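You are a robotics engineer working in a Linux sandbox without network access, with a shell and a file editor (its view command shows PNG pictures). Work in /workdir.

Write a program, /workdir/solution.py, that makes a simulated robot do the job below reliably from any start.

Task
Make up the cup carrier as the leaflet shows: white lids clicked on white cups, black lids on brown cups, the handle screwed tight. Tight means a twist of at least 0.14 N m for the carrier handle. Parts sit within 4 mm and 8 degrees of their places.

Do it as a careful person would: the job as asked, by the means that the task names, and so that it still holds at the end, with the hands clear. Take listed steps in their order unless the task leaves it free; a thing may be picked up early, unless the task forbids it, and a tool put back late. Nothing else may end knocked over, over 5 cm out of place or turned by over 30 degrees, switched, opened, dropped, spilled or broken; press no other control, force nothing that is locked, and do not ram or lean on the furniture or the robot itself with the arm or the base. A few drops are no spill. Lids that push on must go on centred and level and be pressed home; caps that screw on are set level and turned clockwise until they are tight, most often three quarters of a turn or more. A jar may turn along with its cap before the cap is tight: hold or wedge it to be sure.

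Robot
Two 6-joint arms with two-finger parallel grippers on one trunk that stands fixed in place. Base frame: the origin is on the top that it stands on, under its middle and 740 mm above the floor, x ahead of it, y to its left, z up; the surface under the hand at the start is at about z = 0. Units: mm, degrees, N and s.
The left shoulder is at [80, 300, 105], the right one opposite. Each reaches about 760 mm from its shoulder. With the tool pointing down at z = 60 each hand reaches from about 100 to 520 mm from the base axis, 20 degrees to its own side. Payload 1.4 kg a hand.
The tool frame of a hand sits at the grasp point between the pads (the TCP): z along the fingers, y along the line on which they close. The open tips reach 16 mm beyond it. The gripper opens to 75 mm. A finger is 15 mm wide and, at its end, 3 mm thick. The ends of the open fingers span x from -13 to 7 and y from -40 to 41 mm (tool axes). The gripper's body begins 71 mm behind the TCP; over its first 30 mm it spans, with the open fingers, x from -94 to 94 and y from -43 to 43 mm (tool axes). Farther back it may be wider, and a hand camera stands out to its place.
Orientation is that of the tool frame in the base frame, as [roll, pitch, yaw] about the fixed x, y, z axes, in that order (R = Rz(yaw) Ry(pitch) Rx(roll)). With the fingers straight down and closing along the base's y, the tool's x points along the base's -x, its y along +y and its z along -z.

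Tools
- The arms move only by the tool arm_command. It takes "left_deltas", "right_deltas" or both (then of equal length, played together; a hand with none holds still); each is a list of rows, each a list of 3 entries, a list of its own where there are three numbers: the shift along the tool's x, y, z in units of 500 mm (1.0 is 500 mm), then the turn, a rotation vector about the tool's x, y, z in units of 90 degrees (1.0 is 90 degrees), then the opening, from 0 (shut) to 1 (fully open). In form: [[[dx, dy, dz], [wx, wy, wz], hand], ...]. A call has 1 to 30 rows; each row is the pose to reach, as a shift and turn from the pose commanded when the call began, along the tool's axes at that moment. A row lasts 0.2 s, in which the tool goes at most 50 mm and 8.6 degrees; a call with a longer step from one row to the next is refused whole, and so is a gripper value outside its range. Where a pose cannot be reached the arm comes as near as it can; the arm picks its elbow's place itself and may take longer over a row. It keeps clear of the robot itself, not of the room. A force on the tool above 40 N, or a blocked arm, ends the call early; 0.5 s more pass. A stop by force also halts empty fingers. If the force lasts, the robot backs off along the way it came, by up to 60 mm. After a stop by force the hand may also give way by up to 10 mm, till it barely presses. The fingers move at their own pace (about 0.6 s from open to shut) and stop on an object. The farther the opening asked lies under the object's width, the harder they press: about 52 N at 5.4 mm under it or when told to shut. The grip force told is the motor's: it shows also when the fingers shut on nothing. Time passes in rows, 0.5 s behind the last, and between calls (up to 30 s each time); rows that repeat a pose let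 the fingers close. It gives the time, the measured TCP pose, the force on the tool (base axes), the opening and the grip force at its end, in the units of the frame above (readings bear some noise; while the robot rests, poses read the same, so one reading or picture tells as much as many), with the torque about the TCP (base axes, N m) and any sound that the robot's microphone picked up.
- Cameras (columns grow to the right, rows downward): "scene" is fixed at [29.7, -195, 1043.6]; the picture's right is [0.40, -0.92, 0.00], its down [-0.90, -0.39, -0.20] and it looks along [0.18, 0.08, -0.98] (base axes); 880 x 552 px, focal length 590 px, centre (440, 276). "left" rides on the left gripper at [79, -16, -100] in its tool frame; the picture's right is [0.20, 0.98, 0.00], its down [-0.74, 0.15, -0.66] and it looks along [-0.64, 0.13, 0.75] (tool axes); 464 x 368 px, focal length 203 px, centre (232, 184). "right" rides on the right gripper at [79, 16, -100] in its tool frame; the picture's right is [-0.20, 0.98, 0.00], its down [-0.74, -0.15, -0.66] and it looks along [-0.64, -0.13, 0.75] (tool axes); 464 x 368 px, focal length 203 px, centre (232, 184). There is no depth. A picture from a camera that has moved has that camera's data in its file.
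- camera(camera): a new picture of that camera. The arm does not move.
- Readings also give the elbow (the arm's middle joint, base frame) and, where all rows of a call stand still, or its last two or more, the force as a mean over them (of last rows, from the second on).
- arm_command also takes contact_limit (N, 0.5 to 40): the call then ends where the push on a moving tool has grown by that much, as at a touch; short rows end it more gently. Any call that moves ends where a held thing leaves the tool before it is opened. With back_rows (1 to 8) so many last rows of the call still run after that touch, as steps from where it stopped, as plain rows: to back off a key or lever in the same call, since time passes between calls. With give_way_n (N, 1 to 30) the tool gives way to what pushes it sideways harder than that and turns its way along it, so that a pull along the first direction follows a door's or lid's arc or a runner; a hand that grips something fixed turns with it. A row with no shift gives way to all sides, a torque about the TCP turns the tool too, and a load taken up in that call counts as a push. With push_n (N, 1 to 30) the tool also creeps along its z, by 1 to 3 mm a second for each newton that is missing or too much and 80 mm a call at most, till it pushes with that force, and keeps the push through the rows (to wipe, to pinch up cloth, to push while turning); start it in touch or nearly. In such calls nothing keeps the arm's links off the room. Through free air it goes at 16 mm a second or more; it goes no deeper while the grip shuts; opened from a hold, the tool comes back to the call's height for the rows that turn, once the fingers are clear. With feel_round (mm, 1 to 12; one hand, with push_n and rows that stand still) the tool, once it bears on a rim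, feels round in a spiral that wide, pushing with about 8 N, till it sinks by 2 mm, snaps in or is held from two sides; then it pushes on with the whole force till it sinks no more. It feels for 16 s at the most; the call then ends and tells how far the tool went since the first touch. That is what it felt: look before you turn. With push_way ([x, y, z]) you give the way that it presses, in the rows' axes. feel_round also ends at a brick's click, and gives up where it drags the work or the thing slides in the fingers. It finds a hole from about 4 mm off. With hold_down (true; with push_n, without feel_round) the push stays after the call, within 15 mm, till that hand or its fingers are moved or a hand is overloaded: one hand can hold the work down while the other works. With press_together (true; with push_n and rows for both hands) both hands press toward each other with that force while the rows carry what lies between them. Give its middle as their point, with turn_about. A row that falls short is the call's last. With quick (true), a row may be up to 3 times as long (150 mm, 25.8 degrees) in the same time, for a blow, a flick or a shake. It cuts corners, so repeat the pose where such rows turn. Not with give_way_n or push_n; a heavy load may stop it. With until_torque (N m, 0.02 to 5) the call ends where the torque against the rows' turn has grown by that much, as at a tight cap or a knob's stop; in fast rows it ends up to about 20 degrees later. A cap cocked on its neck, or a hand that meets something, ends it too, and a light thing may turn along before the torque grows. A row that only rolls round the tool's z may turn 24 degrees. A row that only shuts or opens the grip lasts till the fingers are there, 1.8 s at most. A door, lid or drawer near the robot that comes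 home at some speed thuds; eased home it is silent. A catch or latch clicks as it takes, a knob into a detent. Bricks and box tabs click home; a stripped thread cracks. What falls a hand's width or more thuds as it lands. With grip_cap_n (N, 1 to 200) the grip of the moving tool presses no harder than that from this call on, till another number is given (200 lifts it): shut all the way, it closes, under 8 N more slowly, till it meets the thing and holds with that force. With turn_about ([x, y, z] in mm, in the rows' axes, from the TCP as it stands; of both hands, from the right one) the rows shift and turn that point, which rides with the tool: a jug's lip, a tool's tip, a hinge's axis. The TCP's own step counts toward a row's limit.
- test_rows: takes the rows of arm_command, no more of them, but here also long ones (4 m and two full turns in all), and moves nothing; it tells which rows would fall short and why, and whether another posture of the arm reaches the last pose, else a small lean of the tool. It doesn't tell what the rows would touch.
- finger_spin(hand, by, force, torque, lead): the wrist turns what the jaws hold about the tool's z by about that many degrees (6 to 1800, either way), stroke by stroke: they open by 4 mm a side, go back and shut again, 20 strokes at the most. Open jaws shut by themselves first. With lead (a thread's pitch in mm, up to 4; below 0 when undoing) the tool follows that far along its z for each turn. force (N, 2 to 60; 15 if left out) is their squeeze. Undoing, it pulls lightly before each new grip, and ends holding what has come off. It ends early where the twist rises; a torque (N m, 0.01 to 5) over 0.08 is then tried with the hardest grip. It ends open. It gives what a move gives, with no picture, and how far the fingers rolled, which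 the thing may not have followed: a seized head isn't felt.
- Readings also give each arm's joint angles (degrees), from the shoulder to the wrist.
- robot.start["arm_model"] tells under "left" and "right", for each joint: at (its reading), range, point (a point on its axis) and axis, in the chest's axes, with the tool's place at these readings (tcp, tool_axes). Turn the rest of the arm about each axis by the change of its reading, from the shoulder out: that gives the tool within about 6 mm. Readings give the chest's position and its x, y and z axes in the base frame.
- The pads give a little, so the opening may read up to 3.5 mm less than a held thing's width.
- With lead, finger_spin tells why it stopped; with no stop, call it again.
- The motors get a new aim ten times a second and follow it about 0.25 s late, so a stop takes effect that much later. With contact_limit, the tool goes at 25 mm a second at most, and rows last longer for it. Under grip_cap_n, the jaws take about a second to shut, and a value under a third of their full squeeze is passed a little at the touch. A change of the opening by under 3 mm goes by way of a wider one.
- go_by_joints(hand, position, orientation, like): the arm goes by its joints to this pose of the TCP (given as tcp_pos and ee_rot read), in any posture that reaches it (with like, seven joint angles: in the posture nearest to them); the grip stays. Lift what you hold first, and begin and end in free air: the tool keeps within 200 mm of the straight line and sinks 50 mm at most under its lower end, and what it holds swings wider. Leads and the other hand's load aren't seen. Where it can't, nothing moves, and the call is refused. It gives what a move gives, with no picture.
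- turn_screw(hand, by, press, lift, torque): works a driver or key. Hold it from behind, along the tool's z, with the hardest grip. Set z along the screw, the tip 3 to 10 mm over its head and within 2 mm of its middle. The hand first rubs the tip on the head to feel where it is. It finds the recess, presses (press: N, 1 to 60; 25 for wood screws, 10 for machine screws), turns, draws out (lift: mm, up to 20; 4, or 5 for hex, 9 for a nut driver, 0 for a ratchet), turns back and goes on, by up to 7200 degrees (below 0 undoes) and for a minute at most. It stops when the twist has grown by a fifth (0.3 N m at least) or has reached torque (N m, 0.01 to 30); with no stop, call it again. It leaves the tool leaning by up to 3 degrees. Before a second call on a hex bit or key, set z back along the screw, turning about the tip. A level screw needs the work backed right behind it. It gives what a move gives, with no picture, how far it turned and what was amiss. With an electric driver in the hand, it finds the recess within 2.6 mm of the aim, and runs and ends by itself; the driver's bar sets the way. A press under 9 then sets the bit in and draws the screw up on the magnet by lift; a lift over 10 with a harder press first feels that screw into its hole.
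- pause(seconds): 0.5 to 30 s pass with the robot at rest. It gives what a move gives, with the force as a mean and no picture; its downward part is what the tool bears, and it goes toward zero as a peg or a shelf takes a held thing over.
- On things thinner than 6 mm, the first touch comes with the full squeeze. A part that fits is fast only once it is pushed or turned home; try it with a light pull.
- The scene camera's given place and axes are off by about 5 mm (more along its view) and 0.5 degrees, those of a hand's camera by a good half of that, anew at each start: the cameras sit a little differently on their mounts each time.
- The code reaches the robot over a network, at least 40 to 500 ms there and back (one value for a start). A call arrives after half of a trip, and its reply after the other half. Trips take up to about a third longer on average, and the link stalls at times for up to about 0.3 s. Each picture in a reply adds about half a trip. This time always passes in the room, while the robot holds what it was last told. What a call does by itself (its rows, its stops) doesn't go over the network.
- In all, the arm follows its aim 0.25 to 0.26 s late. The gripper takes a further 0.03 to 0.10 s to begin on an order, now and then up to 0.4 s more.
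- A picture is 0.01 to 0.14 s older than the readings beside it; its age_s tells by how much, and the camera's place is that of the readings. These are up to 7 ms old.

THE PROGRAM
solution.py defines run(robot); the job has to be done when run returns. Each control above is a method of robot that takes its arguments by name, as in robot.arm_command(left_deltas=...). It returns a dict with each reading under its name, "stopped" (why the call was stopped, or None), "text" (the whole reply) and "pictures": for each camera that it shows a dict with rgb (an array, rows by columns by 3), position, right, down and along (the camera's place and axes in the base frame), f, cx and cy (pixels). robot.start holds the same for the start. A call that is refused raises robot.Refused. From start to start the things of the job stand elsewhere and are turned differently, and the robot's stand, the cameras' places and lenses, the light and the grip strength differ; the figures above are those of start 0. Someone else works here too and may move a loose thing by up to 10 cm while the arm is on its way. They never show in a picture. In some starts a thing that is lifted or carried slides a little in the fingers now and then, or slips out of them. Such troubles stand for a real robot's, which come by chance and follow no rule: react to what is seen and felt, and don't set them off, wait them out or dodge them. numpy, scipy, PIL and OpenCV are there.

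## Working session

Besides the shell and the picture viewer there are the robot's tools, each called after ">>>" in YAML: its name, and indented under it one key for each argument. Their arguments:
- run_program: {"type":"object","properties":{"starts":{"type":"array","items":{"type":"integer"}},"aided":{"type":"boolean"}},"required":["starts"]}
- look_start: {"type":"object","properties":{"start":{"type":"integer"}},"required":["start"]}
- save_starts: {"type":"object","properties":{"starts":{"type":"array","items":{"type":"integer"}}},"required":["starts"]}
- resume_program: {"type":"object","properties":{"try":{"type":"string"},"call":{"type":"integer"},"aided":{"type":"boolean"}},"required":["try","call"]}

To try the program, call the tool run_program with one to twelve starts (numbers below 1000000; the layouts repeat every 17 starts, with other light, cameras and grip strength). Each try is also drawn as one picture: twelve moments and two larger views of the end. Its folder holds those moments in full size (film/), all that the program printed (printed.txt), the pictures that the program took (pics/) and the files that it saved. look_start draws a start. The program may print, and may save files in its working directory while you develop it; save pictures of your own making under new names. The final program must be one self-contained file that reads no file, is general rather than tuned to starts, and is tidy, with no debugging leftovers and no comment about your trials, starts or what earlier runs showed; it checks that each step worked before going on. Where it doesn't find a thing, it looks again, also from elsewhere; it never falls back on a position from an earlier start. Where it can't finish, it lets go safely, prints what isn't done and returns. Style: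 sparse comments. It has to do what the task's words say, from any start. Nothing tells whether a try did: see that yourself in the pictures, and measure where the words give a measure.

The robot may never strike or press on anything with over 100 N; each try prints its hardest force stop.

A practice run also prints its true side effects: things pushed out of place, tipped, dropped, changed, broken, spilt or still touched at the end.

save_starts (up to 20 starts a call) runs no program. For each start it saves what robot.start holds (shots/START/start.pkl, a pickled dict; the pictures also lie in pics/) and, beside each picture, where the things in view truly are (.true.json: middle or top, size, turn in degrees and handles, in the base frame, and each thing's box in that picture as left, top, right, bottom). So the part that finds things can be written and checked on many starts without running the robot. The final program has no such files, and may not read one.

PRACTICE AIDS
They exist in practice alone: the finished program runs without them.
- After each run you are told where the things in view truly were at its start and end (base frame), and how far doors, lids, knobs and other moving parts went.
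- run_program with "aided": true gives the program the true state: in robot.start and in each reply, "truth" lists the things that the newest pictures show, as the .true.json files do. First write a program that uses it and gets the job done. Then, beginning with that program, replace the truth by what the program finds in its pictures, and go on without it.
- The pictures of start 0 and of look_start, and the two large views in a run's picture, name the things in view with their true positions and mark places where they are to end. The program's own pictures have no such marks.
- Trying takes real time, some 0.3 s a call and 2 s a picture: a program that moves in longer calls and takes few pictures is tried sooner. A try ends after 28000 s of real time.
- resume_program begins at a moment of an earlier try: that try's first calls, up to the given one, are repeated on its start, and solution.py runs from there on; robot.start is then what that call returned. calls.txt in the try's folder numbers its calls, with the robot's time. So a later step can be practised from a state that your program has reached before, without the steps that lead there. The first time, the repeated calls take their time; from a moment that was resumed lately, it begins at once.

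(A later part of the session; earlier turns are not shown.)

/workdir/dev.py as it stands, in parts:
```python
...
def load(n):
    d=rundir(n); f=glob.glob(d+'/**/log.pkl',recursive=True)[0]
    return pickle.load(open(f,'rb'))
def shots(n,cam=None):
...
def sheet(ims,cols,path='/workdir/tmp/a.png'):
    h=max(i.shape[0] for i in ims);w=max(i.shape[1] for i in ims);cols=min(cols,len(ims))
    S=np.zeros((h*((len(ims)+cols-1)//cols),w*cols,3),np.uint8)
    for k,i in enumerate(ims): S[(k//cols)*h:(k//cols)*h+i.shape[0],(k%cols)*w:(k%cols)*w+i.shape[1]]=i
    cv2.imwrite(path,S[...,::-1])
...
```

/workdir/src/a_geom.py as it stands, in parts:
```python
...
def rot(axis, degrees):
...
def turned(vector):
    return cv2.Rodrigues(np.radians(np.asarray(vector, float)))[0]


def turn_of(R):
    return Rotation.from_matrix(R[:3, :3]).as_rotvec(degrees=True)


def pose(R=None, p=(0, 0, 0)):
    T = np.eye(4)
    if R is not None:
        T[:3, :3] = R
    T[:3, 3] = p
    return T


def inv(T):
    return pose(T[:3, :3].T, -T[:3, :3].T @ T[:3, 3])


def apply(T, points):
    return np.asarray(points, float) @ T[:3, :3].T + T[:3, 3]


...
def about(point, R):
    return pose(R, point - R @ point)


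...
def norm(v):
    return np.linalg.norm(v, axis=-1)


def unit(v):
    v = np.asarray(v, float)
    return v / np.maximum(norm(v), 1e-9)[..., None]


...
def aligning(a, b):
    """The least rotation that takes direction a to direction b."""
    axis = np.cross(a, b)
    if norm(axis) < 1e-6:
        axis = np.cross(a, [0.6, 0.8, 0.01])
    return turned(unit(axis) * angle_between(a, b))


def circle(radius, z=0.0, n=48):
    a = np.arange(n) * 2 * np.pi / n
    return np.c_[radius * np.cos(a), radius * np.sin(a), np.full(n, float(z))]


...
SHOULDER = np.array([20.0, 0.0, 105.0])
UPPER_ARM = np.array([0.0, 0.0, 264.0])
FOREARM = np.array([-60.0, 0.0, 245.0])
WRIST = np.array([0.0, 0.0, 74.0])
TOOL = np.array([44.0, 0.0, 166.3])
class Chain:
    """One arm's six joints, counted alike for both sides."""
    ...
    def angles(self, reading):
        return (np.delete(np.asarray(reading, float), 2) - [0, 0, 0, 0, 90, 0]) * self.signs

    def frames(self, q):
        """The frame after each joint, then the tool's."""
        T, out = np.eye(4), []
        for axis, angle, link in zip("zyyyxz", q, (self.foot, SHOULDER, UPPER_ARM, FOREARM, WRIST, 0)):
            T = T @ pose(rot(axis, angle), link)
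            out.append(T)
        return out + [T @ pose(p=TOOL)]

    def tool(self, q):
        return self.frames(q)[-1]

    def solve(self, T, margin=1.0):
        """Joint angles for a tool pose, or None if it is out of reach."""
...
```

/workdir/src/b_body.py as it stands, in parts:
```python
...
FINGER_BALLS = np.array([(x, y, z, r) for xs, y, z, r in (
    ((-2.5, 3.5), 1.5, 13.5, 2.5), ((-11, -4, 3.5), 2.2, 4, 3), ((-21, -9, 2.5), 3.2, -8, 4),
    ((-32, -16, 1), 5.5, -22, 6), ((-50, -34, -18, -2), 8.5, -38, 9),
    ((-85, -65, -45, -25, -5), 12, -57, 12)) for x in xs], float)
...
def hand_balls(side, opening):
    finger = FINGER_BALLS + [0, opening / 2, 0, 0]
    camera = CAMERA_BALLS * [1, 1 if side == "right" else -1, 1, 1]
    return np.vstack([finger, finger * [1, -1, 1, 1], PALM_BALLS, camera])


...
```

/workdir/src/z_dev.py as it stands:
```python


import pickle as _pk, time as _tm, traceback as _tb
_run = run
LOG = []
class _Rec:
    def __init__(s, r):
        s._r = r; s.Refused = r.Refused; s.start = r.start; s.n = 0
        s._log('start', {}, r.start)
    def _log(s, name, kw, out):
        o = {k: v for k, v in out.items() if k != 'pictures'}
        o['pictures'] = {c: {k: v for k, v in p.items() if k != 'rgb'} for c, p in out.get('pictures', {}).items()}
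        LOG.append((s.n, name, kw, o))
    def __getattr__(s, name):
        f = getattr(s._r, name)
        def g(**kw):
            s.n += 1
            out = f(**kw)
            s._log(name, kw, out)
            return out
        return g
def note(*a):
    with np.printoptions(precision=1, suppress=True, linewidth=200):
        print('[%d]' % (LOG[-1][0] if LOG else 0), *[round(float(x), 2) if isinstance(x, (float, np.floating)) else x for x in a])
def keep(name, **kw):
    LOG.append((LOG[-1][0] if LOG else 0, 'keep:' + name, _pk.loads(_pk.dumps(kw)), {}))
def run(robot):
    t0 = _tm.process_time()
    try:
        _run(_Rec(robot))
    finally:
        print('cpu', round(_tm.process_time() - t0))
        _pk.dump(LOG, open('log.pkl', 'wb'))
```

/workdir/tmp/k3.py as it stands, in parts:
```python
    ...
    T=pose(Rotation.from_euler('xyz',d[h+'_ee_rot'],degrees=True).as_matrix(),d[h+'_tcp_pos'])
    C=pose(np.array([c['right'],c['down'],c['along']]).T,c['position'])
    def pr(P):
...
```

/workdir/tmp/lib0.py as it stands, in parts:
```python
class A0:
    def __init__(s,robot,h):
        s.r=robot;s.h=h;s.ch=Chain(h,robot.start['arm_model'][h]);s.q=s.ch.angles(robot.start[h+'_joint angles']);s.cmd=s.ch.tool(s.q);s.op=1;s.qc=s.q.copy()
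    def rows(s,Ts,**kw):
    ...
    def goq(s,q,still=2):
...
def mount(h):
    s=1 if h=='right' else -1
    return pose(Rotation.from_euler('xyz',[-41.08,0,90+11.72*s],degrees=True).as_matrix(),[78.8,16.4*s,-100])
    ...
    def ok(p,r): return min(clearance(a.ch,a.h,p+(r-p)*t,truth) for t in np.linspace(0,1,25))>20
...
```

View /workdir/tmp/a.png

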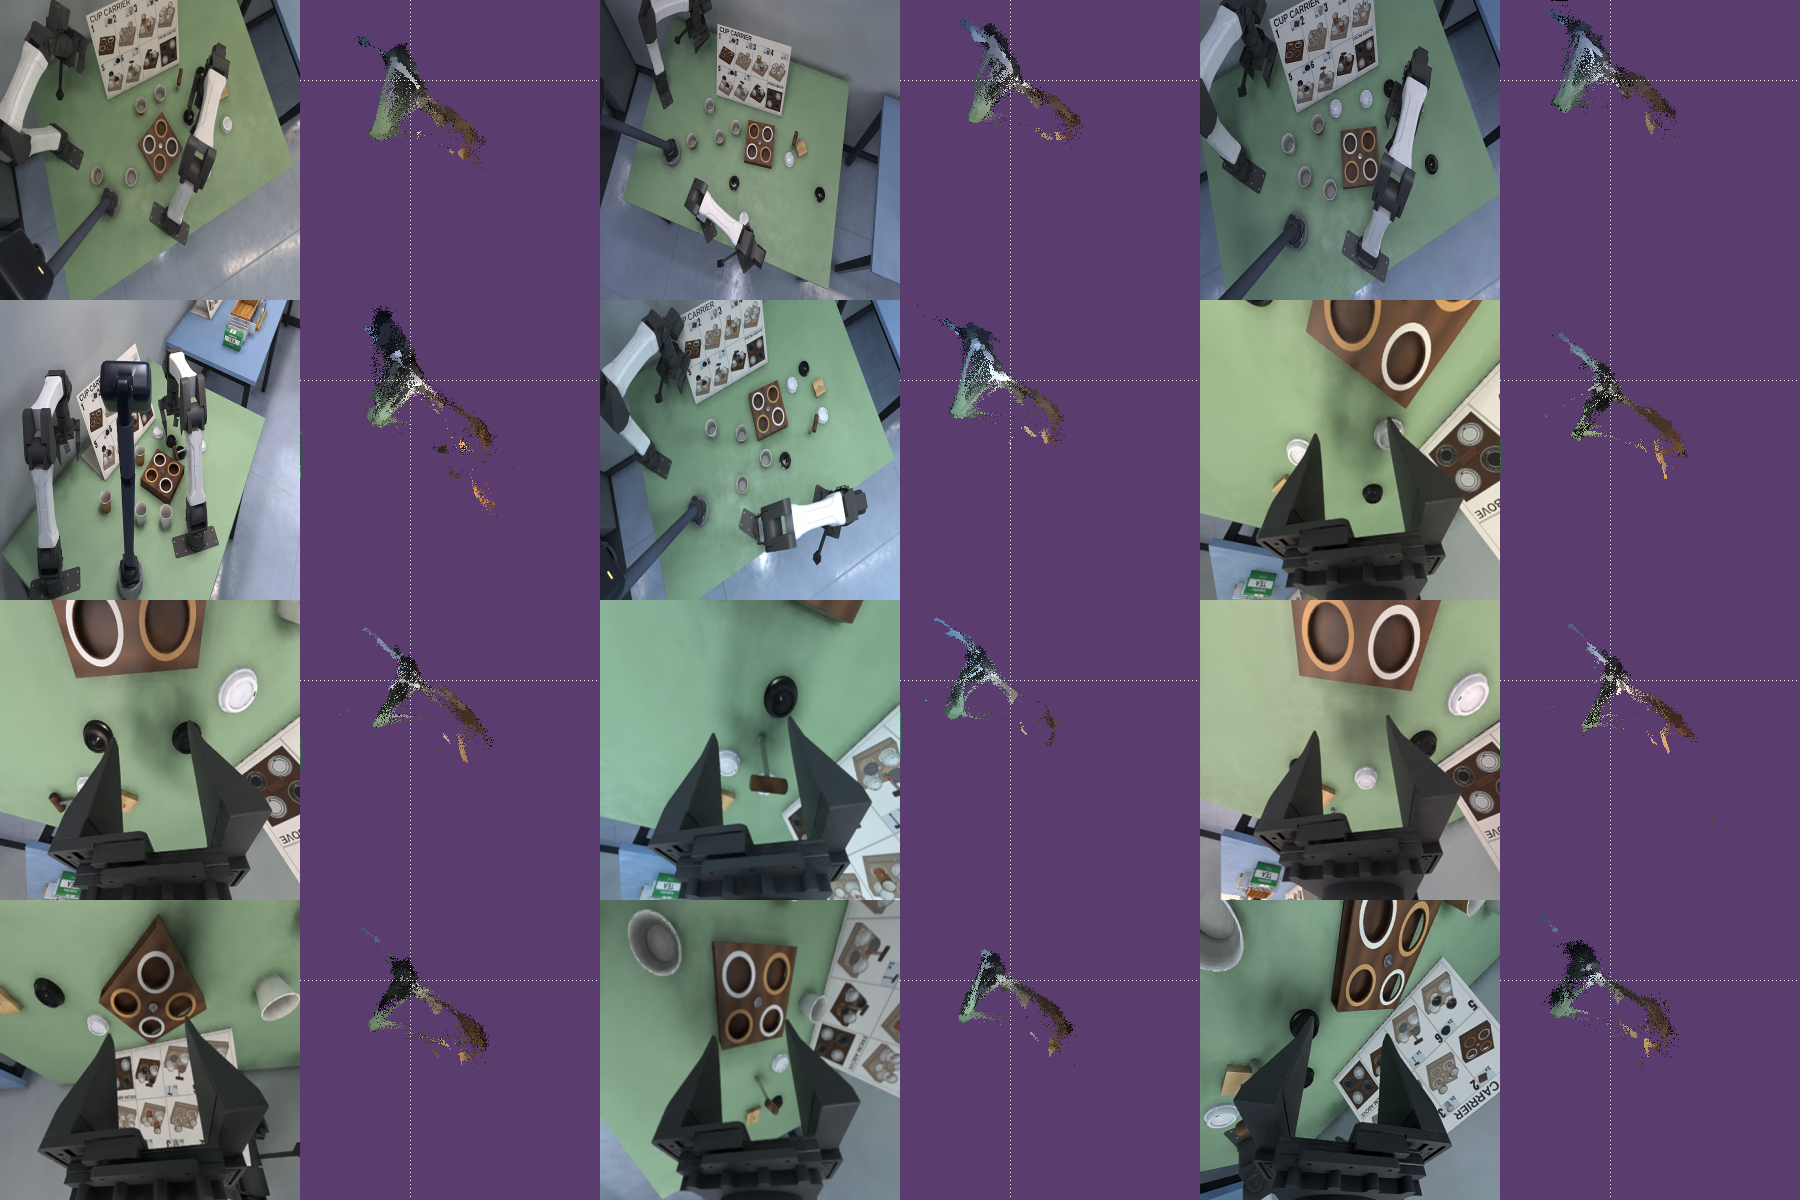

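```bash
cd /workdir; cat > src/c_view.py <<'E'


# ---------------------------------------------------------------- pictures

def ramp(x, start, end):
    return np.clip((x - start) / (end - start), 0, 1)


def sample(image, uv):
    flat = np.asarray(uv, np.float32).reshape(-1, 2)
    padded = np.vstack([flat, np.zeros((1024 - len(flat) % 1024, 2), np.float32)]).reshape(-1, 1024, 2)
    values = cv2.remap(image, padded, None, cv2.INTER_LINEAR, borderMode=cv2.BORDER_REPLICATE)
    return values.reshape(-1, *image.shape[2:])[:len(flat)].reshape(uv.shape[:-1] + image.shape[2:])


def table_colour(rgb):
    """The commonest green of a picture, or None if it shows too little of the table."""
    logs = np.log(rgb + 6)
    green = (2 * logs[..., 1] - logs[..., 0] - logs[..., 2] > 0.26) & (rgb[..., 1] > 45) \
        & (rgb[..., 1] > rgb[..., 0]) & (rgb[..., 1] > rgb[..., 2])
    return np.median(rgb[green], axis=0) if green.mean() > 0.04 else None


def colour_maps(rgb, table):
    """How much each pixel looks like each material, with the table as the white balance."""
    logs = np.log(rgb + 6) - np.log(table + 6)
    red, blue = logs[..., 0] - logs[..., 1], logs[..., 2] - logs[..., 1]
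    light = rgb[..., 1] / table[1]
    green = ramp(np.hypot(red, blue), 0.17, 0.09) * ramp(light, 0.15, 0.3)
    brown = ramp(red - blue, 0.17, 0.32) * (1 - green)
    grey = (1 - green) * (1 - brown)
    maps = {"table": green, "thing": 1 - green, "brown": brown, "white": grey * ramp(light, 0.35, 0.55),
            "black": (1 - green) * (1 - 0.7 * brown) * ramp(light, 0.55, 0.3), "dark": (1 - green) * ramp(light, 0.7, 0.45),
            "tan": brown * ramp(light, 0.4, 0.65), "wood": brown * ramp(light, 0.8, 0.55),
            "bright": grey * ramp(light, 0.8, 1.15)}
    return {name: m.astype(np.float32) for name, m in maps.items()}


class View:
    def __init__(self, picture, last_table):
        raw = np.asarray(picture["rgb"], np.float32)
        self.rgb = cv2.GaussianBlur(raw, (0, 0), 0.6)
        self.f = picture["f"]
        self.centre = np.array([picture["cx"], picture["cy"]]) - 0.5
        self.size = np.array(raw.shape[1::-1])
        axes = np.array([picture["right"], picture["down"], picture["along"]], float).T
        self.given = pose(Rotation.from_matrix(axes).as_matrix(), picture["position"])
        self.pose = self.given
        self.table = table_colour(self.rgb)
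        if self.table is None:
            self.table = last_table
        self.maps = colour_maps(self.rgb, self.table)
        self.clear = np.ones(raw.shape[:2], np.float32)

    def pixels(self, in_camera):
        return self.centre + self.f * in_camera[..., :2] / np.maximum(in_camera[..., 2:], 1.0)

    def project(self, points):
        return self.pixels(apply(inv(self.pose), points))

    def on_plane(self, uv, z):
        rays = np.concatenate([(uv - self.centre) / self.f, np.ones_like(uv[..., :1])], -1) @ self.pose[:3, :3].T
        return self.pose[:3, 3] + rays * (z - self.pose[2, 3]) / np.minimum(rays[..., 2:], -1e-3)

    def shows(self, uv):
        inside = ((uv > 2) & (uv < self.size - 3)).all(-1)
        return inside & (sample(self.clear, uv) > 0.5)

    def edges(self, uv, normals, colour, reach):
        """Offsets along the normals at which a patch of this colour ends, and how distinct each is."""
        steps = np.arange(-reach - 2, reach + 2.1, 0.5)
        line = uv[:, None] + steps[:, None] * normals[:, None]
        rgb, inner = sample(self.rgb, line), sample(self.maps[colour], line)
        slope = norm(rgb[:, 2:] - rgb[:, :-2])[:, 2:-2]
        mid = slope[:, 1:-1]
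        contrast = mid / (norm(rgb[:, 4:-4]) + 40)
        fit = (0.1 + inner[:, 1:-7]) * (1.25 - inner[:, 7:-1])
        peak = (mid >= slope[:, :-2]) & (mid > slope[:, 2:])
        strength = peak * fit * contrast / (contrast + 0.1)
        best = np.argmax(strength * np.exp(-0.5 * (steps[4:-4] / reach) ** 2), axis=1)
        rows = np.arange(len(uv))
        before, at, after = (slope[rows, best + k] for k in range(3))
        fine = np.clip(0.5 * (after - before) / np.maximum(2 * at - before - after, 1e-6), -1, 1)
        return steps[4:-4][best] + 0.5 * fine, strength[rows, best]
E
cat > tmp/g1.py <<'E'
for f in ('a_geom','b_body','c_view'): exec(open(f'src/{f}.py').read())
exec(open('dev.py').read())
out=[]
for s in shots((5,8),'right')[1:4]:
    v=View(s,None);t=[x for x in load((5,8))[0][3]['truth'] if x['name']=='cup carrier'][0]
    T=pose(rot('z',t['yaw']),[*t['centre'][:2],0])
    g=np.mgrid[-120:120:.5,-120:120:.5];P=np.stack([g[1],g[0],0*g[0]+34],-1)
    im=sample(v.rgb,v.project(apply(T,P))).astype(np.uint8);im[::20,::20]=255,0,0;out.append(im)
    m=v.maps;out.append((np.stack([m['tan']+.5*m['wood']+m['white'],m['table']*.6+m['white']+m['tan']*.7,m['white']+m['black']*.6],-1).clip(0,1)*255).astype(np.uint8))
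sheet(out[::2]+out[1::2],3)
E
python3 tmp/g1.py
```

```text
(no output)
```

View /workdir/tmp/a.png

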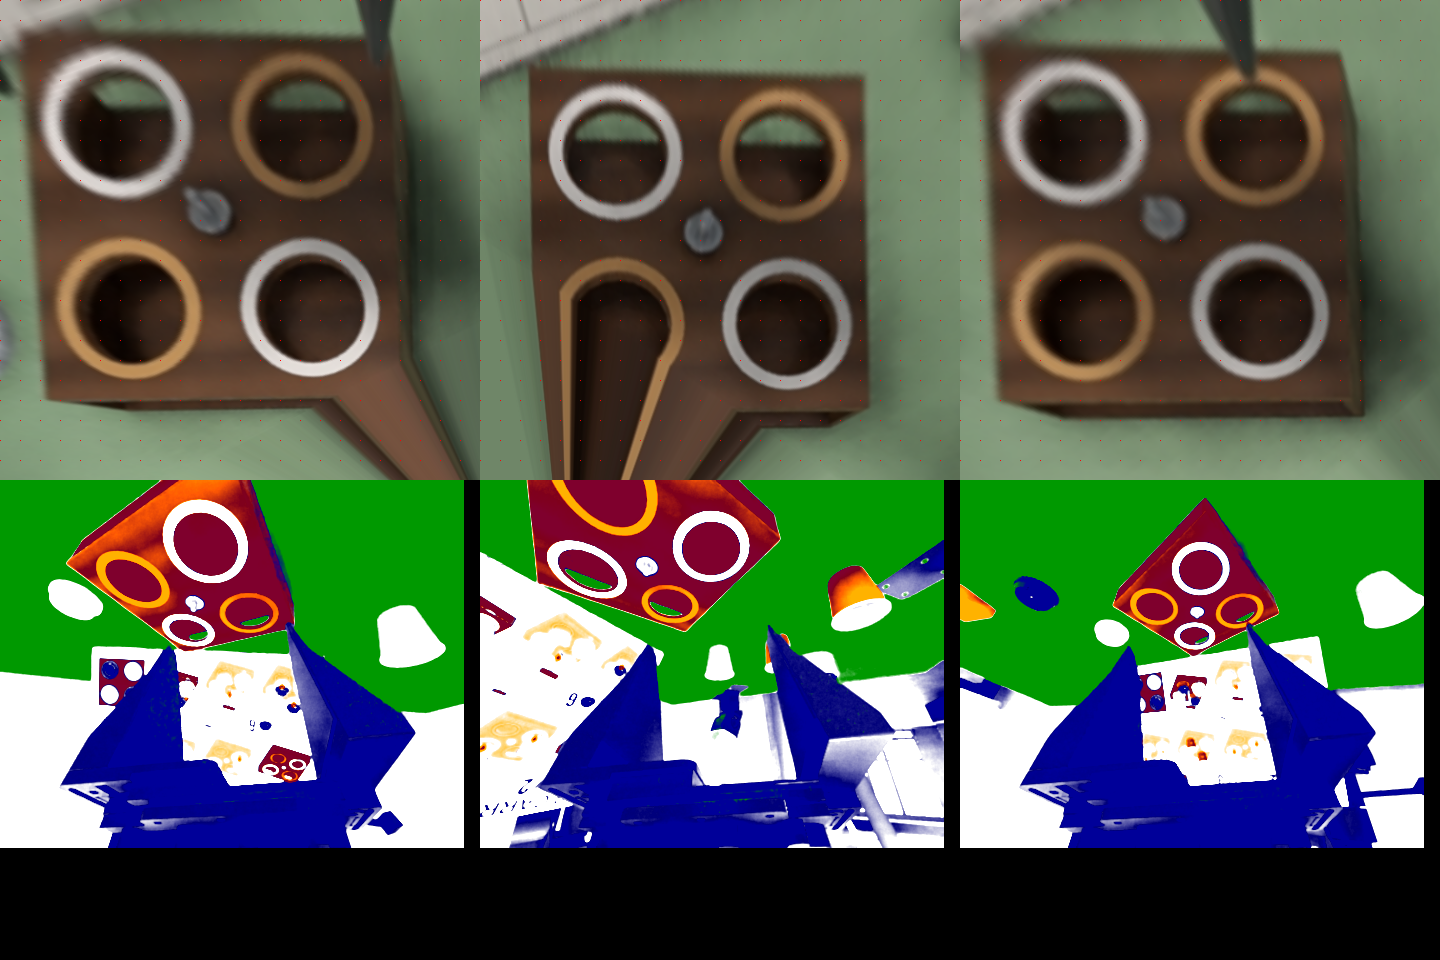

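```bash
cd /workdir; cat > tmp/g2.py <<'E'
for f in ('a_geom','b_body','c_view'): exec(open(f'src/{f}.py').read())
exec(open('dev.py').read());exec(open('tmp/lib0.py').read())
def handmask(v,h):
    m=np.ones(v.clear.shape,np.uint8);M=inv(mount(h));B=hand_balls(h,75)
    n=len(FINGER_BALLS)
    for part in (B[:n],B[n:2*n],B[2*n:2*n+17]):
        P=(part[:,None,:3]+part[:,None,3:]*np.array(list(itertools.product((-1,1),repeat=3)))).reshape(-1,3)
        cv2.fillConvexPoly(m,cv2.convexHull(v.pixels(apply(M,P)).astype(np.int32)),0)
    v.clear=cv2.erode(m,np.ones((13,13))).astype(np.float32)
# params g: a, ro, ri, top, washer r, washer z ; point = A@g + b
def model(v,T,g):
    out=[]
    a=np.arange(60)*np.pi/30;c,s=np.cos(a),np.sin(a)
    for sx,sy in ((1,1),(1,-1),(-1,1),(-1,-1)):
        for k,sg in ((1,1),(2,-1)):
            A=np.zeros((60,3,6));A[:,0,0]=sx;A[:,1,0]=sy;A[:,0,k]=c;A[:,1,k]=s;A[:,2,3]=1
            out.append((A,np.zeros((60,3)),np.c_[-s,c,0*c],sg*np.c_[c,s,0*c],'white' if sx==sy else 'tan'))
    cam=apply(inv(T),v.pose[:3,3])
    for k in range(4):
        R=rot('z',90*k);t=np.linspace(-76,76,40);b=np.c_[0*t+82,t,0*t]@R.T;A=np.zeros((40,3,6))
        if cam@R[:,0]<82: A[:,2,4]=1
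        else: A[:,2,5]=0
        out.append((A,b,np.tile(R[:,1],(40,1)),np.tile(R[:,0],(40,1)),'thing'))
    return out
def measure(v,T,g,reach):
    M=[]
    for A,b,t,o,col in model(v,T,g):
        P=A@g+b;uv=v.project(apply(T,P));d=unit(v.project(apply(T,P+t*.1))-uv);n=d[:,::-1]*[1,-1]
        n*=np.sign((n*(v.project(apply(T,P+o))-uv)).sum(1))[:,None]
        off,st=v.edges(uv,n,col,reach);ok=v.shows(uv)&(st>.3)
        M.append((A[ok],b[ok],(uv+n*off[:,None])[ok],n[ok],np.full(ok.sum(),{'white':0,'tan':1,'thing':2}[col])))
    return [np.concatenate(x) for x in zip(*M)]
def res(v,C,T,g,M,bias=np.zeros(3)):
    return ((v.pixels(apply(inv(C)@T,M[0]@g+M[1]))-M[2])*M[3]).sum(1)+bias[M[4]]
tw=lambda x:pose(turned(x[3:]),x[:3])
g=np.array([42,32.5,25.5,34,34,0.]);D=[]
for st,h in ((8,'right'),(14,'right'),(7,'left')):
    L=load((5,st));t=[x for x in L[0][3]['truth'] if x['name']=='cup carrier'][0];T=pose(rot('z',t['yaw']),[*t['centre'][:2],0])
    cm=[kw['q'] for _,n,kw,_ in L if n=='keep:cmd'];ch=Chain(h,L[0][3]['arm_model'][h])
    for s,qc in zip(shots((5,st),h)[1:29],cm):
        v=View(s,None);handmask(v,h)
        G=np.mgrid[-40:41:2,-40:41:2].reshape(2,-1).T;sc=0
        for sx,sy in ((1,1),(1,-1),(-1,1),(-1,-1)):
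            uv=v.project(apply(T,circle(29,34,24)+[42*sx,42*sy,0]))[None]+G[:,None]
            u2=v.project(apply(T,circle(36,34,24)+[42*sx,42*sy,0]))[None]+G[:,None]
            sc=sc+(sample(v.maps['white' if sx==sy else 'tan'],uv)*v.shows(uv)*sample(v.maps['wood'],u2)).sum(1)
        d=G[np.argmax(sc)];c0=v.project(T[:3,3]+[0,0,34]);r=lambda u:np.r_[(u-v.centre)/v.f,1]
        v.pose=v.pose@pose(aligning(r(c0+d),r(c0)))
        for reach in (10,8,5,3,2):
            M=measure(v,T,g,reach)
            r=optimize.least_squares(lambda x:res(v,v.pose@tw(x),T,g,M),np.zeros(6),loss='cauchy',f_scale=reach/4);v.pose=v.pose@tw(r.x)
        D.append(dict(v=v,T=T,M=M,st=st,h=h,qc=qc,q=ch.angles(s['read'][h+'_joint angles']),read=s['read'],ch=ch))
bias=np.zeros(3)
for it in range(4):
    H=np.eye(9)*1e-3;b=np.zeros(9)
    for d in D:
        v=d['v'];d['M']=M=measure(v,d['T'],g,2)
        r=optimize.least_squares(lambda x:res(v,v.pose@tw(x),d['T'],g,M,bias),np.zeros(6),loss='cauchy',f_scale=.3);v.pose=v.pose@tw(r.x)
        f=lambda x:res(v,v.pose@tw(x[:6]),d['T'],g+x[6:12],M,bias+x[12:]);r0=f(np.zeros(15));J=np.array([(f(e*1e-3)-r0)*1e3 for e in np.eye(15)]).T
        w=1/(1+(r0/.3)**2);A=J.T@(J*w[:,None]);bb=J.T@(w*r0);K=A[6:,:6]@np.linalg.inv(A[:6,:6]);H+=A[6:,6:]-K@A[:6,6:];b+=bb[6:]-K@bb[:6];d['rms']=np.median(abs(r0))*1.48
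    x=-np.linalg.solve(H,b);g=g+x[:6];bias=bias+x[6:];print(g,bias)
print(np.array([d['rms'] for d in D]))
pickle.dump([dict(C=d['v'].pose,G=d['v'].given,n=len(d['M'][0]),**{k:d[k] for k in ('T','st','h','qc','q','read','rms')}) for d in D],open('tmp/poses.pkl','wb'))
E
time python3 tmp/g2.py
```

```text
[41.38 31.77 25.52 33.38 33.19  0.  ] [ 0.3   0.25 -0.07]
[41.18 31.55 25.51 34.18 33.77  0.  ] [ 0.39  0.32 -0.07]
[41.07 31.45 25.48 34.3  33.76  0.  ] [ 0.42  0.34 -0.1 ]
[41.03 31.41 25.47 34.3  33.7   0.  ] [ 0.43  0.35 -0.11]
[0.15 0.13 0.14 0.17 0.14 0.13 0.14 0.13 0.14 0.15 0.13 0.13 0.14 0.16 0.14 0.13 0.15 0.14 0.13 0.15 0.14 0.12 0.15 0.13 0.12 0.15 0.13 0.17 0.24 0.24 0.23 0.23 0.2  0.22 0.21
 0.24 0.21 0.19 0.2  0.19 0.2  0.23 0.21 0.21 0.2  0.22 0.21 0.23 0.22 0.23 0.23 0.22 0.22 0.2  0.21 0.23 0.2  0.19 0.21 0.22 0.19 0.2  0.23 0.23 0.19 0.21 0.22 0.21 0.22 0.23
 0.24 0.22 0.23 0.23 0.23 0.24 0.21 0.26 0.22 0.21 0.21 0.2  0.25 0.23]
real	0m21.495s
user	0m19.606s
sys	0m1.368s
```

```bash
cd /workdir; python3 - <<'E'
s=open('src/c_view.py').read()
s=s.replace("""        self.f = picture["f"]""","""        self.linear = cv2.GaussianBlur((raw / 255) ** 2.2, (0, 0), 0.6)
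        self.f = picture["f"]""")
s=s.replace("sample(self.rgb, line), sample","sample(self.linear, line), sample").replace("(norm(rgb[:, 4:-4]) + 40)","(norm(rgb[:, 4:-4]) + 0.02)").replace("contrast + 0.1)","contrast + 0.15)")
open('src/c_view.py','w').write(s)
E
sed -i 's/g=np.array(\[42,32.5,25.5,34,34,0.\])/g=np.array([41,31.5,25.5,34.4,34,0.])/' tmp/g2.py; python3 tmp/g2.py
cat > tmp/g3.py <<'E'
for f in ('a_geom','b_body','c_view'): exec(open(f'src/{f}.py').read())
exec(open('dev.py').read());exec(open('tmp/lib0.py').read())
D=pickle.load(open('tmp/poses.pkl','rb'))
tw=lambda x:pose(turned(x[3:]),x[:3])
def grav(ch,q):
    F=ch.frames(q);ms=[(1,[0,0,132],1.4),(2,[-55,0,120],1.0),(3,[-55,0,60],.46),(4,[0,0,0],.4),(5,[0,0,70],.7)];t=np.zeros(6)
    for k,c,m in ms:
        p=apply(F[k],c)
        for j in range(k+1): t[j]+=F[j][:3,[2,1,1,1,0,2][j]]@np.cross(p-F[j][:3,3],[0,0,-9.81e-3*m])
    return t
for st in (8,14,7):
    E=[d for d in D if d['st']==st];h=E[0]['h'];ch=Chain(h,load((5,st))[0][3]['arm_model'][h])
    for d in E: d['g']=grav(ch,d['q'])
    def f(x,mode):
        r=[]
        for d in E:
            q=d['q']+x[:6]+(mode>0)*x[15:21]*d['g']+(mode>1)*x[21:27]*np.clip((d['qc']-d['q'])/.2,-1,1)
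            W=about(d['T'][:3,3],rot('z',x[14]))@pose(p=[x[12],x[13],0])
            e=inv(W@d['C']@pose(p=[0,-50,200]))@ch.tool(q)@mount(h)@tw(x[6:12])@pose(p=[0,-50,200]);r+=[*e[:3,3]/.5,*turn_of(e)/.15]
        return np.r_[r,x/([3]*6+[3]*3+[.4]*3+[.3]*3+[2]*6+[1]*6)]
    for mode in range(3):
        r=optimize.least_squares(f,np.zeros(27),args=(mode,));e=r.fun[:-27].reshape(-1,6)*([.5]*3+[.15]*3)
        print(st,mode,'rms',e.std(0),'off',r.x[:6],'mount',r.x[6:12])
        if mode: print('      comp',r.x[15:21],'back',r.x[21:],r.x[12:15])
E
python3 tmp/g3.py
```

```text
[41.02 31.49 25.51 34.4  33.8   0.  ] [0.13 0.12 0.01]
[41.02 31.49 25.52 34.4  33.79  0.  ] [0.15 0.14 0.02]
[41.02 31.49 25.52 34.41 33.78  0.  ] [0.16 0.14 0.02]
[41.02 31.49 25.52 34.42 33.79  0.  ] [0.16 0.15 0.02]
[0.14 0.13 0.14 0.14 0.14 0.14 0.14 0.13 0.14 0.14 0.15 0.14 0.13 0.15 0.14 0.15 0.12 0.14 0.14 0.15 0.13 0.13 0.14 0.14 0.13 0.15 0.14 0.15 0.14 0.13 0.13 0.12 0.11 0.14 0.15
 0.15 0.13 0.12 0.13 0.12 0.12 0.14 0.13 0.12 0.13 0.13 0.13 0.14 0.12 0.14 0.16 0.12 0.14 0.13 0.13 0.14 0.16 0.15 0.16 0.14 0.15 0.15 0.16 0.17 0.14 0.16 0.14 0.13 0.15 0.16
 0.16 0.15 0.16 0.16 0.16 0.16 0.15 0.16 0.16 0.15 0.17 0.16 0.15 0.16]
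8 0 rms [1.15 1.33 0.93 0.16 0.17 0.15] off [-0.87  0.96 -0.89  2.61 -0.8  -1.78] mount [ 2.62 -1.86  8.19  0.22 -0.05 -0.21]
8 1 rms [0.95 0.92 0.84 0.15 0.2  0.16] off [-0.91  1.61 -4.54  2.77 -0.84 -1.91] mount [ 2.71 -2.8   8.96  0.21 -0.03 -0.2 ]
      comp [ 0.   -0.05  0.53  0.17 -0.84  0.  ] back [0. 0. 0. 0. 0. 0.] [-1.77 -0.71 -0.13]
8 2 rms [0.82 0.89 0.74 0.13 0.17 0.15] off [-0.93  1.71 -4.64  2.59 -0.85 -1.9 ] mount [ 2.86 -2.11  8.26  0.18 -0.03 -0.2 ]
      comp [ 0.   -0.04  0.56  0.14 -1.05 -0.  ] back [-0.18 -0.04 -0.02  0.01 -0.08 -0.04] [-1.62 -0.64 -0.14]
14 0 rms [0.74 0.85 0.74 0.2  0.25 0.18] off [-0.38 -0.52  1.04 -0.54 -1.28 -2.89] mount [ 0.82  0.57 -2.15  0.22 -0.2  -0.29]
14 1 rms [0.5  0.89 0.69 0.18 0.2  0.17] off [-0.36 -0.51  1.64 -0.84 -1.22 -2.86] mount [ 0.92  0.63 -2.32  0.27 -0.17 -0.26]
      comp [-0.    0.01 -0.11  0.53 -0.77  0.  ] back [0. 0. 0. 0. 0. 0.] [-0.23 -0.11  0.1 ]
14 2 rms [0.48 0.71 0.44 0.18 0.13 0.11] off [-0.36 -0.48  1.55 -0.91 -1.22 -2.86] mount [ 0.97  1.03 -2.52  0.26 -0.16 -0.26]
      comp [ 0.    0.01 -0.08  0.47 -0.75 -0.  ] back [-0.16 -0.03 -0.05 -0.04  0.01 -0.08] [-0.13 -0.07  0.12]
7 0 rms [0.97 1.45 1.03 0.12 0.22 0.15] off [-0.76 -1.28  2.05 -3.68 -0.41 -1.48] mount [-0.31  3.33 -0.95 -0.1  -0.09 -0.1 ]
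7 1 rms [0.89 1.1  0.77 0.26 0.22 0.2 ] off [-0.76 -2.59  6.66 -4.26 -0.42 -1.46] mount [-0.28  4.18 -1.36 -0.11 -0.13 -0.14]
      comp [ 0.    0.12 -0.69  0.66  0.42  0.  ] back [0. 0. 0. 0. 0. 0.] [ 2.85 -1.09 -0.98]
7 2 rms [0.73 1.08 0.73 0.26 0.15 0.2 ] off [-0.76 -2.5   7.07 -4.5  -0.4  -1.43] mount [-0.31  4.75 -1.96 -0.15 -0.13 -0.14]
      comp [ 0.    0.12 -0.74  0.81  0.44  0.  ] back [-0.11 -0.04 -0.03  0.07 -0.02 -0.08] [ 2.86 -1.09 -1.  ]
```

```bash
cd /workdir; cat >> tmp/g2.py <<'E'
def res2(v,C,T,g,M,k):
    p=apply(inv(C)@T,M[0]@g+M[1]);u=p[:,:2]/p[:,2:];u=u*(1+k[1]/100*(u**2).sum(1,keepdims=True))
    return ((v.centre+k[2:4]+u*(v.f+k[0])-M[2])*M[3]).sum(1)+k[4:7][M[4]]
for st in (8,14,7):
    H=np.eye(7)*1e-3;b=np.zeros(7)
    for d in D:
        if d['st']!=st: continue
        v=d['v'];M=d['M']
        f=lambda x:res2(v,v.pose@tw(x[:6]),d['T'],g,M,x[6:]);r0=f(np.zeros(13));J=np.array([(f(e*1e-3)-r0)*1e3 for e in np.eye(13)]).T
        w=1/(1+(r0/.4)**2);A=J.T@(J*w[:,None]);bb=J.T@(w*r0);K=A[6:,:6]@np.linalg.inv(A[:6,:6]);H+=A[6:,6:]-K@A[:6,6:];b+=bb[6:]-K@bb[:6]
    print(st,-np.linalg.solve(H,b))
E
python3 tmp/g2.py | tail -3
cat > tmp/g4.py <<'E'
exec(open('tmp/g3.py').read().split('for st in')[0])
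def tool(ch,q,dl,da):
    T=np.eye(4)
    for i,(axis,angle,link) in enumerate(zip("zyyyxz",q,(ch.foot,SHOULDER,UPPER_ARM,FOREARM,WRIST,np.zeros(3)))):
        T=T@pose(turned(da[i])@rot(axis,angle),link+dl[i])
    return T@pose(p=TOOL)
for st in (8,14,7):
    E=[d for d in D if d['st']==st];h=E[0]['h'];ch=Chain(h,load((5,st))[0][3]['arm_model'][h])
    for d in E: d['g']=grav(ch,d['q'])
    qm=np.mean([d['q'] for d in E],0)
    def f(x,mode):
        r=[]
        for d in E:
            q=d['q']+x[:6]+('c' in mode)*x[15:21]*d['g']+x[21:27]*np.clip((d['qc']-d['q'])/.2,-1,1)+('s' in mode)*x[27:33]*(d['q']-qm)/100
            W=about(d['T'][:3,3],rot('z',x[14]))@pose(p=[x[12],x[13],0])
            e=inv(W@d['C']@pose(p=[0,-50,200]))@tool(ch,q,('l' in mode)*x[33:51].reshape(6,3),('a' in mode)*x[51:69].reshape(6,3))@mount(h)@tw(x[6:12])@pose(p=[0,-50,200]);r+=[*e[:3,3]/.4,*turn_of(e)/.1]
        return np.r_[r,x/([3]*6+[2]*3+[.3]*3+[.3]*3+[1]*6+[1]*6+[2]*6+[3]*18+[.5]*18)]
    for mode in ('','c','s','l','a','csla'):
        r=optimize.least_squares(f,np.zeros(69),args=(mode,),max_nfev=4);e=r.fun[:-69].reshape(-1,6)*([.4]*3+[.1]*3)
        print(st,mode,int(r.cost),'rms',e.std(0),'off',r.x[:6],'mount',r.x[6:12])
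        if len(mode)>2: print('      comp',r.x[15:21],'back',r.x[21:27],'scale',r.x[27:33],'\n len',r.x[33:51],'\n ang',r.x[51:])
E
python3 tmp/g4.py
```

```text
8 [-0.42 -0.06 -0.01 -0.1   0.14  0.13  0.02]
14 [-0.41 -0.04  0.01 -0.06  0.16  0.15  0.06]
7 [-0.25 -0.01  0.01 -0.17  0.11  0.1   0.01]
8  635 rms [1.45 1.39 1.06 0.18 0.14 0.14] off [-0.91  1.52 -0.33  1.56 -0.78 -0.98] mount [ 0.52  0.94  3.87  0.08  0.68 -0.93]
8 c 427 rms [1.03 1.08 0.87 0.17 0.18 0.12] off [-0.93  1.96 -0.5   1.43 -0.85 -1.  ] mount [ 0.61  0.99  4.12  0.13  0.68 -0.95]
8 s 409 rms [1.03 0.96 0.79 0.19 0.2  0.16] off [-0.93  1.72 -0.43  1.47 -0.81 -0.99] mount [ 0.66  1.33  3.77  0.09  0.67 -0.93]
8 l 411 rms [1.16 1.04 0.84 0.16 0.13 0.13] off [-0.99  0.86  0.27  1.66 -0.77 -0.96] mount [ 0.5   1.37  3.25  0.05  0.67 -0.92]
8 a 482 rms [1.12 1.13 0.89 0.19 0.16 0.16] off [-0.35  0.3  -0.04  0.59 -0.37 -0.5 ] mount [ 0.74  0.9   4.61  0.12  0.54 -0.82]
8 csla 149 rms [0.5  0.48 0.45 0.12 0.12 0.13] off [-0.49  0.16 -0.41  0.78 -0.5  -0.5 ] mount [ 0.91  2.28  3.55  0.09  0.52 -0.78]
      comp [-0.    0.    0.17  0.36 -0.61 -0.  ] back [-0.16 -0.06 -0.01 -0.01 -0.05 -0.05] scale [-1.06 -0.32 -0.08  0.69  0.86  0.15] 
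 len [ 1.86  0.48 -0.38  1.03 -0.06 -0.36  0.12 -0.05 -0.11 -0.46 -0.05  0.75 -0.26 -0.05  0.44 -0.26  0.28  1.19] 
 ang [-0.57  0.21 -0.36  0.05  0.11 -0.35 -0.18 -0.31  0.1  -0.05  0.58 -0.04 -0.37  0.83  0.22 -0.37 -0.61 -0.37]
14  220 rms [0.67 0.71 0.53 0.18 0.16 0.14] off [-0.35 -0.48  1.05 -0.59 -1.24 -2.92] mount [ 0.85  0.8  -2.2   0.21 -0.18 -0.26]
14 c 170 rms [0.51 0.74 0.45 0.17 0.13 0.11] off [-0.34 -0.49  1.66 -0.95 -1.2  -2.9 ] mount [ 0.97  1.18 -2.67  0.27 -0.16 -0.25]
14 s 185 rms [0.64 0.7  0.51 0.15 0.13 0.13] off [-0.32 -0.36  1.09 -0.77 -1.22 -2.89] mount [ 0.93  1.25 -2.72  0.26 -0.17 -0.25]
14 l 158 rms [0.43 0.49 0.42 0.17 0.16 0.14] off [-0.57 -0.29  0.24  0.03 -1.17 -2.78] mount [ 0.36  0.04 -1.28  0.23 -0.05 -0.36]
14 a 101 rms [0.59 0.42 0.44 0.1  0.09 0.08] off [-0.84  0.3   0.86 -0.57 -1.66 -2.6 ] mount [ 0.6   0.62 -1.73  0.22 -0.17 -0.22]
14 csla 41 rms [0.25 0.29 0.25 0.08 0.05 0.05] off [-0.48  0.48  1.97 -0.51 -1.45 -2.48] mount [ 0.58 -0.39 -0.72  0.2  -0.1  -0.25]
      comp [-0.    0.01 -0.26  0.97  0.14 -0.  ] back [-0.18 -0.03 -0.01 -0.05 -0.03 -0.04] scale [-0.22  0.29 -0.08  0.55 -0.7  -0.  ] 
 len [ 1.78 -0.11 -0.2   2.04 -0.23 -0.23 -0.32 -0.23  0.53  0.44 -0.23  0.58  0.84 -0.23 -0.01  0.84  0.21 -0.4 ] 
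 ang [-0.05 -1.16 -0.03 -0.28  0.04 -0.03 -0.11  0.16  0.03 -0.23 -0.04  0.05 -0.11 -0.13  0.24 -0.11  0.01 -0.19]
7  720 rms [1.15 1.53 1.24 0.21 0.18 0.21] off [-0.76 -1.52  1.84 -3.14 -0.43 -1.18] mount [-0.45  1.43 -0.04 -0.25  0.   -0.35]
7 c 579 rms [0.99 1.22 0.9  0.26 0.2  0.21] off [-0.78 -2.41  0.76 -3.2  -0.46 -1.19] mount [-0.45  1.72  0.21 -0.23 -0.01 -0.39]
7 s 503 rms [0.81 1.03 0.85 0.26 0.24 0.19] off [-0.77 -1.85  2.06 -3.1  -0.47 -1.22] mount [-0.48  1.3   0.53 -0.16 -0.02 -0.35]
7 l 310 rms [0.81 0.82 0.86 0.13 0.14 0.15] off [-0.53 -0.57  0.25 -2.63 -0.45 -1.17] mount [-0.47  1.72  0.34 -0.17  0.04 -0.35]
7 a 344 rms [0.72 0.86 0.86 0.16 0.11 0.13] off [-0.15  0.3   0.71 -0.7  -0.   -0.93] mount [-0.33  2.77 -0.21 -0.17  0.03 -0.27]
7 csla 66 rms [0.36 0.29 0.25 0.07 0.07 0.09] off [-0.27  0.35  0.73 -1.44 -0.11 -1.03] mount [-0.25  1.56  1.55 -0.11  0.04 -0.27]
      comp [-0.    0.04 -0.22  0.47  0.47  0.  ] back [-0.16 -0.   -0.    0.02 -0.06 -0.04] scale [ 0.97  0.13  0.23 -0.15 -0.6  -0.13] 
 len [-2.94  1.02 -0.53 -1.44 -0.02 -0.48 -0.08 -0.02 -0.52  0.78 -0.02 -1.09  0.61 -0.02  0.5   0.62 -0.41  0.15] 
 ang [-0.15 -1.29 -0.15 -0.04  0.19 -0.14 -0.05  0.39  0.05 -0.11 -0.76 -0.   -0.06 -1.18  0.1  -0.06  0.63 -0.55]
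```

```bash
cd /workdir
cat > tmp/g5.py <<'E'
exec(open('tmp/g3.py').read().split('for st in')[0])
for st in (8,14,7):
    E=[d for d in D if d['st']==st];h=E[0]['h'];ch=Chain(h,load((5,st))[0][3]['arm_model'][h]);X=[];Y=[];G=[]
    for d in E:
        F=ch.frames(d['q']);f=np.array(d['read'][h+'_force']);t=np.array(d['read'][h+'_torque'])
        Y.append([F[j][:3,[2,1,1,1,0,2][j]]@(t+np.cross(F[-1][:3,3]-F[j][:3,3],f)/1000) for j in range(6)]);X.append(np.radians(d['q']-d['qc']))
    X=np.array(X);Y=np.array(Y)
    print(st,np.array([np.polyfit(X[:,j],Y[:,j],1) for j in range(6)]).T,np.array([np.corrcoef(X[:,j],Y[:,j])[0,1] for j in range(6)]))
E
python3 tmp/g5.py
cat > tmp/e3.py <<'E'
def run(robot):
    h='right';a=A0(robot,h);ch=a.ch;rng=np.random.default_rng(1)
    a.goq(a.qc+[0,-15,-5,-10,0,0]);q0=np.array([20,0,100,72,0,20.]);a.goq(q0)
    def rd(r): return ch.solve(pose(Rotation.from_euler('xyz',r[h+'_ee_rot'],degrees=True).as_matrix(),r[h+'_tcp_pos']))
    q=q0.copy();note(rd(a.last)-q)
    for k in range(3): r=a.rows([ch.tool(q)]);note('hold',r['t'],rd(r)-q0)
    for d in [.2]*7+[-.2]*13:
        q=q+d;r=a.rows([ch.tool(q)]);note(r['t'],q[0]-q0[0],(100*(rd(r)-q0)).astype(int))
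    band=np.array([.25,.6,.6,.45,.5,.45])
    for k in range(6):
        q=q0+rng.normal(size=6)*2;a.goq(q,0)
        r=a.rows([ch.tool(q+band*s*(-1)**i) for i,s in enumerate((2,1.8,1.6,1.4,1.25,1.1,1,.9,.8,0)) for _ in range(1+k%2)]);note('dither',r['t'],(100*(rd(r)-q)).astype(int),ch.tool(q)[:3,3]-r[h+'_tcp_pos'])
    for k in range(8):
        qs=rd(r);q=qs+rng.normal(size=6)*(1.5 if k<4 else .3)
        r=a.rows([ch.tool(qs+(q-qs)*t+band*np.sign(q-qs)) for t in (.3,.6,.85,1,1)]);note('ff',(100*(rd(r)-q)*np.sign(q-qs)).astype(int),ch.tool(q)[:3,3]-r[h+'_tcp_pos'])
E
cat src/a_geom.py src/b_body.py tmp/lib0.py tmp/e3.py src/z_dev.py > solution.py
```

```text
8 [[ 21.27  -3.59  28.2  -18.88  -1.49   1.4 ]
 [ -0.02   0.03   0.03   0.02   0.     0.  ]] [ 0.55 -0.25  0.82 -0.66 -0.11  0.21]
14 [[ 16.24  -7.44  26.43 -16.88  -3.04   3.82]
 [ -0.01   0.04   0.02   0.01   0.     0.  ]] [ 0.45 -0.42  0.69 -0.53 -0.24  0.54]
7 [[  5.4   -8.15  35.8  -16.37  -0.33  -0.13]
 [ -0.02  -0.01  -0.     0.03  -0.01   0.01]] [ 0.13 -0.47  0.83 -0.39 -0.03 -0.02]
```

>>> run_program:
  starts: [8]

```text
start 8: the program ran to its end; ended at 65 s after 45 calls; force stops 0; side effects: none; picture: runs/006_start8/film.png
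truly, at the start (base frame, mm): cup carrier middle [369.0, -173.0, 24.0], turned 166.0 degrees; tasting cup middle [225.0, -347.0, 29.0], turned 160.0 degrees; tasting cup middle [141.0, -200.0, 29.0], turned -63.0 degrees; tasting cup middle [220.0, 16.0, 29.0], turned -176.0 degrees; tasting cup middle [133.0, -54.0, 29.0], turned 47.0 degrees; sip lid middle [527.0, -252.0, 9.0], turned -30.0 degrees; sip lid middle [344.0, -480.0, 9.0], turned 89.0 degrees; sip lid middle [453.0, -601.0, 9.0], turned -43.0 degrees; sip lid middle [503.0, -368.0, 9.0], turned -70.0 degrees; carrier handle middle [437.0, -488.0, 55.0], turned 50.0 degrees; leaflet middle [545.0, 8.0, 133.0], turned -38.0 degrees; peg block middle [583.0, -463.0, 13.0], turned -45.0 degrees
truly, at the end (base frame, mm): cup carrier middle [369.0, -173.0, 24.0], turned 166.0 degrees; tasting cup middle [225.0, -347.0, 29.0], turned 160.0 degrees; tasting cup middle [141.0, -200.0, 29.0], turned -63.0 degrees; tasting cup middle [220.0, 16.0, 29.0], turned -176.0 degrees; tasting cup middle [133.0, -54.0, 29.0], turned 47.0 degrees; sip lid middle [527.0, -252.0, 9.0], turned -30.0 degrees; sip lid middle [344.0, -480.0, 9.0], turned 89.0 degrees; sip lid middle [453.0, -601.0, 9.0], turned -43.0 degrees; sip lid middle [503.0, -368.0, 9.0], turned -70.0 degrees; carrier handle middle [437.0, -488.0, 55.0], turned 50.0 degrees; leaflet middle [545.0, 8.0, 133.0], turned -38.0 degrees; peg block middle [583.0, -463.0, 13.0], turned -45.0 degrees
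[2] [-0.3 -0.4 -0.3 -0.6 -0.2 -0.7]
[3] hold 5.9 [-0.3 -0.4 -0.2 -0.6 -0.2 -0.7]
[4] hold 6.8 [-0.3 -0.4 -0.2 -0.7 -0.2 -0.7]
[5] hold 7.6 [-0.3 -0.4 -0.3 -0.6 -0.1 -0.7]
[6] 8.4 0.2 [ -8   1 -24 -18  -1  -8]
[7] 9.2 0.4 [ 15  -5  14 -19   0   7]
[8] 10.1 0.6 [16  7 40 -3  0  0]
[9] 10.9 0.8 [48 27 58 44 38 54]
[10] 11.8 1.0 [69 42 78 48 56 56]
[11] 12.6 1.2 [113  47 108  63 104  82]
[12] 13.4 1.4 [108 113 110 118  91 111]
[13] 14.2 1.2 [103 111 107 114  95 116]
[14] 15.1 1.0 [101 117 103 112  95 113]
[15] 15.9 0.8 [ 85 115 110  80  83 107]
[16] 16.9 0.6 [ 80 112  90  90  74  72]
[17] 17.7 0.4 [ 81 115  74  93  77  63]
[18] 18.5 0.2 [78 89 65 66 80 67]
[19] 19.4 0.0 [23 71 43 47 33 21]
[20] 20.2 -0.2 [14 44 40 23 31 20]
[21] 21.0 -0.4 [-29  29   5  15 -12   4]
[22] 21.9 -0.6 [-38  21 -25  -9 -17 -46]
[23] 22.7 -0.8 [-33   0 -30 -33  -8 -34]
[24] 23.6 -1.0 [-74 -22 -58 -53 -60 -57]
[25] 24.4 -1.2 [-81 -38 -77 -68 -54 -66]
[27] dither 27.9 [11 10 15  3 22 20] [0.7 0.2 1.2]
[29] dither 33.3 [20 -3 16 11 16  4] [ 1.3 -0.   0.5]
[31] dither 36.8 [14  9 10 -3 -2 -1] [ 0.4 -0.6  0.8]
[33] dither 42.3 [ 7  7 15 12 20  2] [0.9 0.6 1. ]
[35] dither 45.8 [10 19 11  6 16 -3] [0.5 0.2 1.4]
[37] dither 51.4 [  0 -13  27  11  12  -4] [1.3 1.  0.6]
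[38] ff [ 0 -9 22 29 11 16] [1.9 0.6 1.3]
[39] ff [-1 10  4 19 42  9] [ 0.3  1.5 -0.5]
[40] ff [-10  -8  45  32   3   3] [0.1 0.6 1.7]
[41] ff [ 19  15  27  29 -15   0] [ 0.1 -0.4  0.7]
[42] ff [11 25 -1 33 33 -3] [-1.6 -0.3  1.1]
[43] ff [ -7   1 -24   0 -21  11] [0.9 0.2 1.1]
[44] ff [ 2 -2 52 -4  8 -2] [1.6 0.6 2.1]
[45] ff [ 2 20 30 13  2 16] [1.7 1.  0.5]
cpu 0
```

```bash
cd /workdir; head -24 runs/006_start8/printed.txt
```

```text
[2] [-0.3 -0.4 -0.3 -0.6 -0.2 -0.7]
[3] hold 5.9 [-0.3 -0.4 -0.2 -0.6 -0.2 -0.7]
[4] hold 6.8 [-0.3 -0.4 -0.2 -0.7 -0.2 -0.7]
[5] hold 7.6 [-0.3 -0.4 -0.3 -0.6 -0.1 -0.7]
[6] 8.4 0.2 [ -8   1 -24 -18  -1  -8]
[7] 9.2 0.4 [ 15  -5  14 -19   0   7]
[8] 10.1 0.6 [16  7 40 -3  0  0]
[9] 10.9 0.8 [48 27 58 44 38 54]
[10] 11.8 1.0 [69 42 78 48 56 56]
[11] 12.6 1.2 [113  47 108  63 104  82]
[12] 13.4 1.4 [108 113 110 118  91 111]
[13] 14.2 1.2 [103 111 107 114  95 116]
[14] 15.1 1.0 [101 117 103 112  95 113]
[15] 15.9 0.8 [ 85 115 110  80  83 107]
[16] 16.9 0.6 [ 80 112  90  90  74  72]
[17] 17.7 0.4 [ 81 115  74  93  77  63]
[18] 18.5 0.2 [78 89 65 66 80 67]
[19] 19.4 0.0 [23 71 43 47 33 21]
[20] 20.2 -0.2 [14 44 40 23 31 20]
[21] 21.0 -0.4 [-29  29   5  15 -12   4]
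[22] 21.9 -0.6 [-38  21 -25  -9 -17 -46]
[23] 22.7 -0.8 [-33   0 -30 -33  -8 -34]
[24] 23.6 -1.0 [-74 -22 -58 -53 -60 -57]
[25] 24.4 -1.2 [-81 -38 -77 -68 -54 -66]
```

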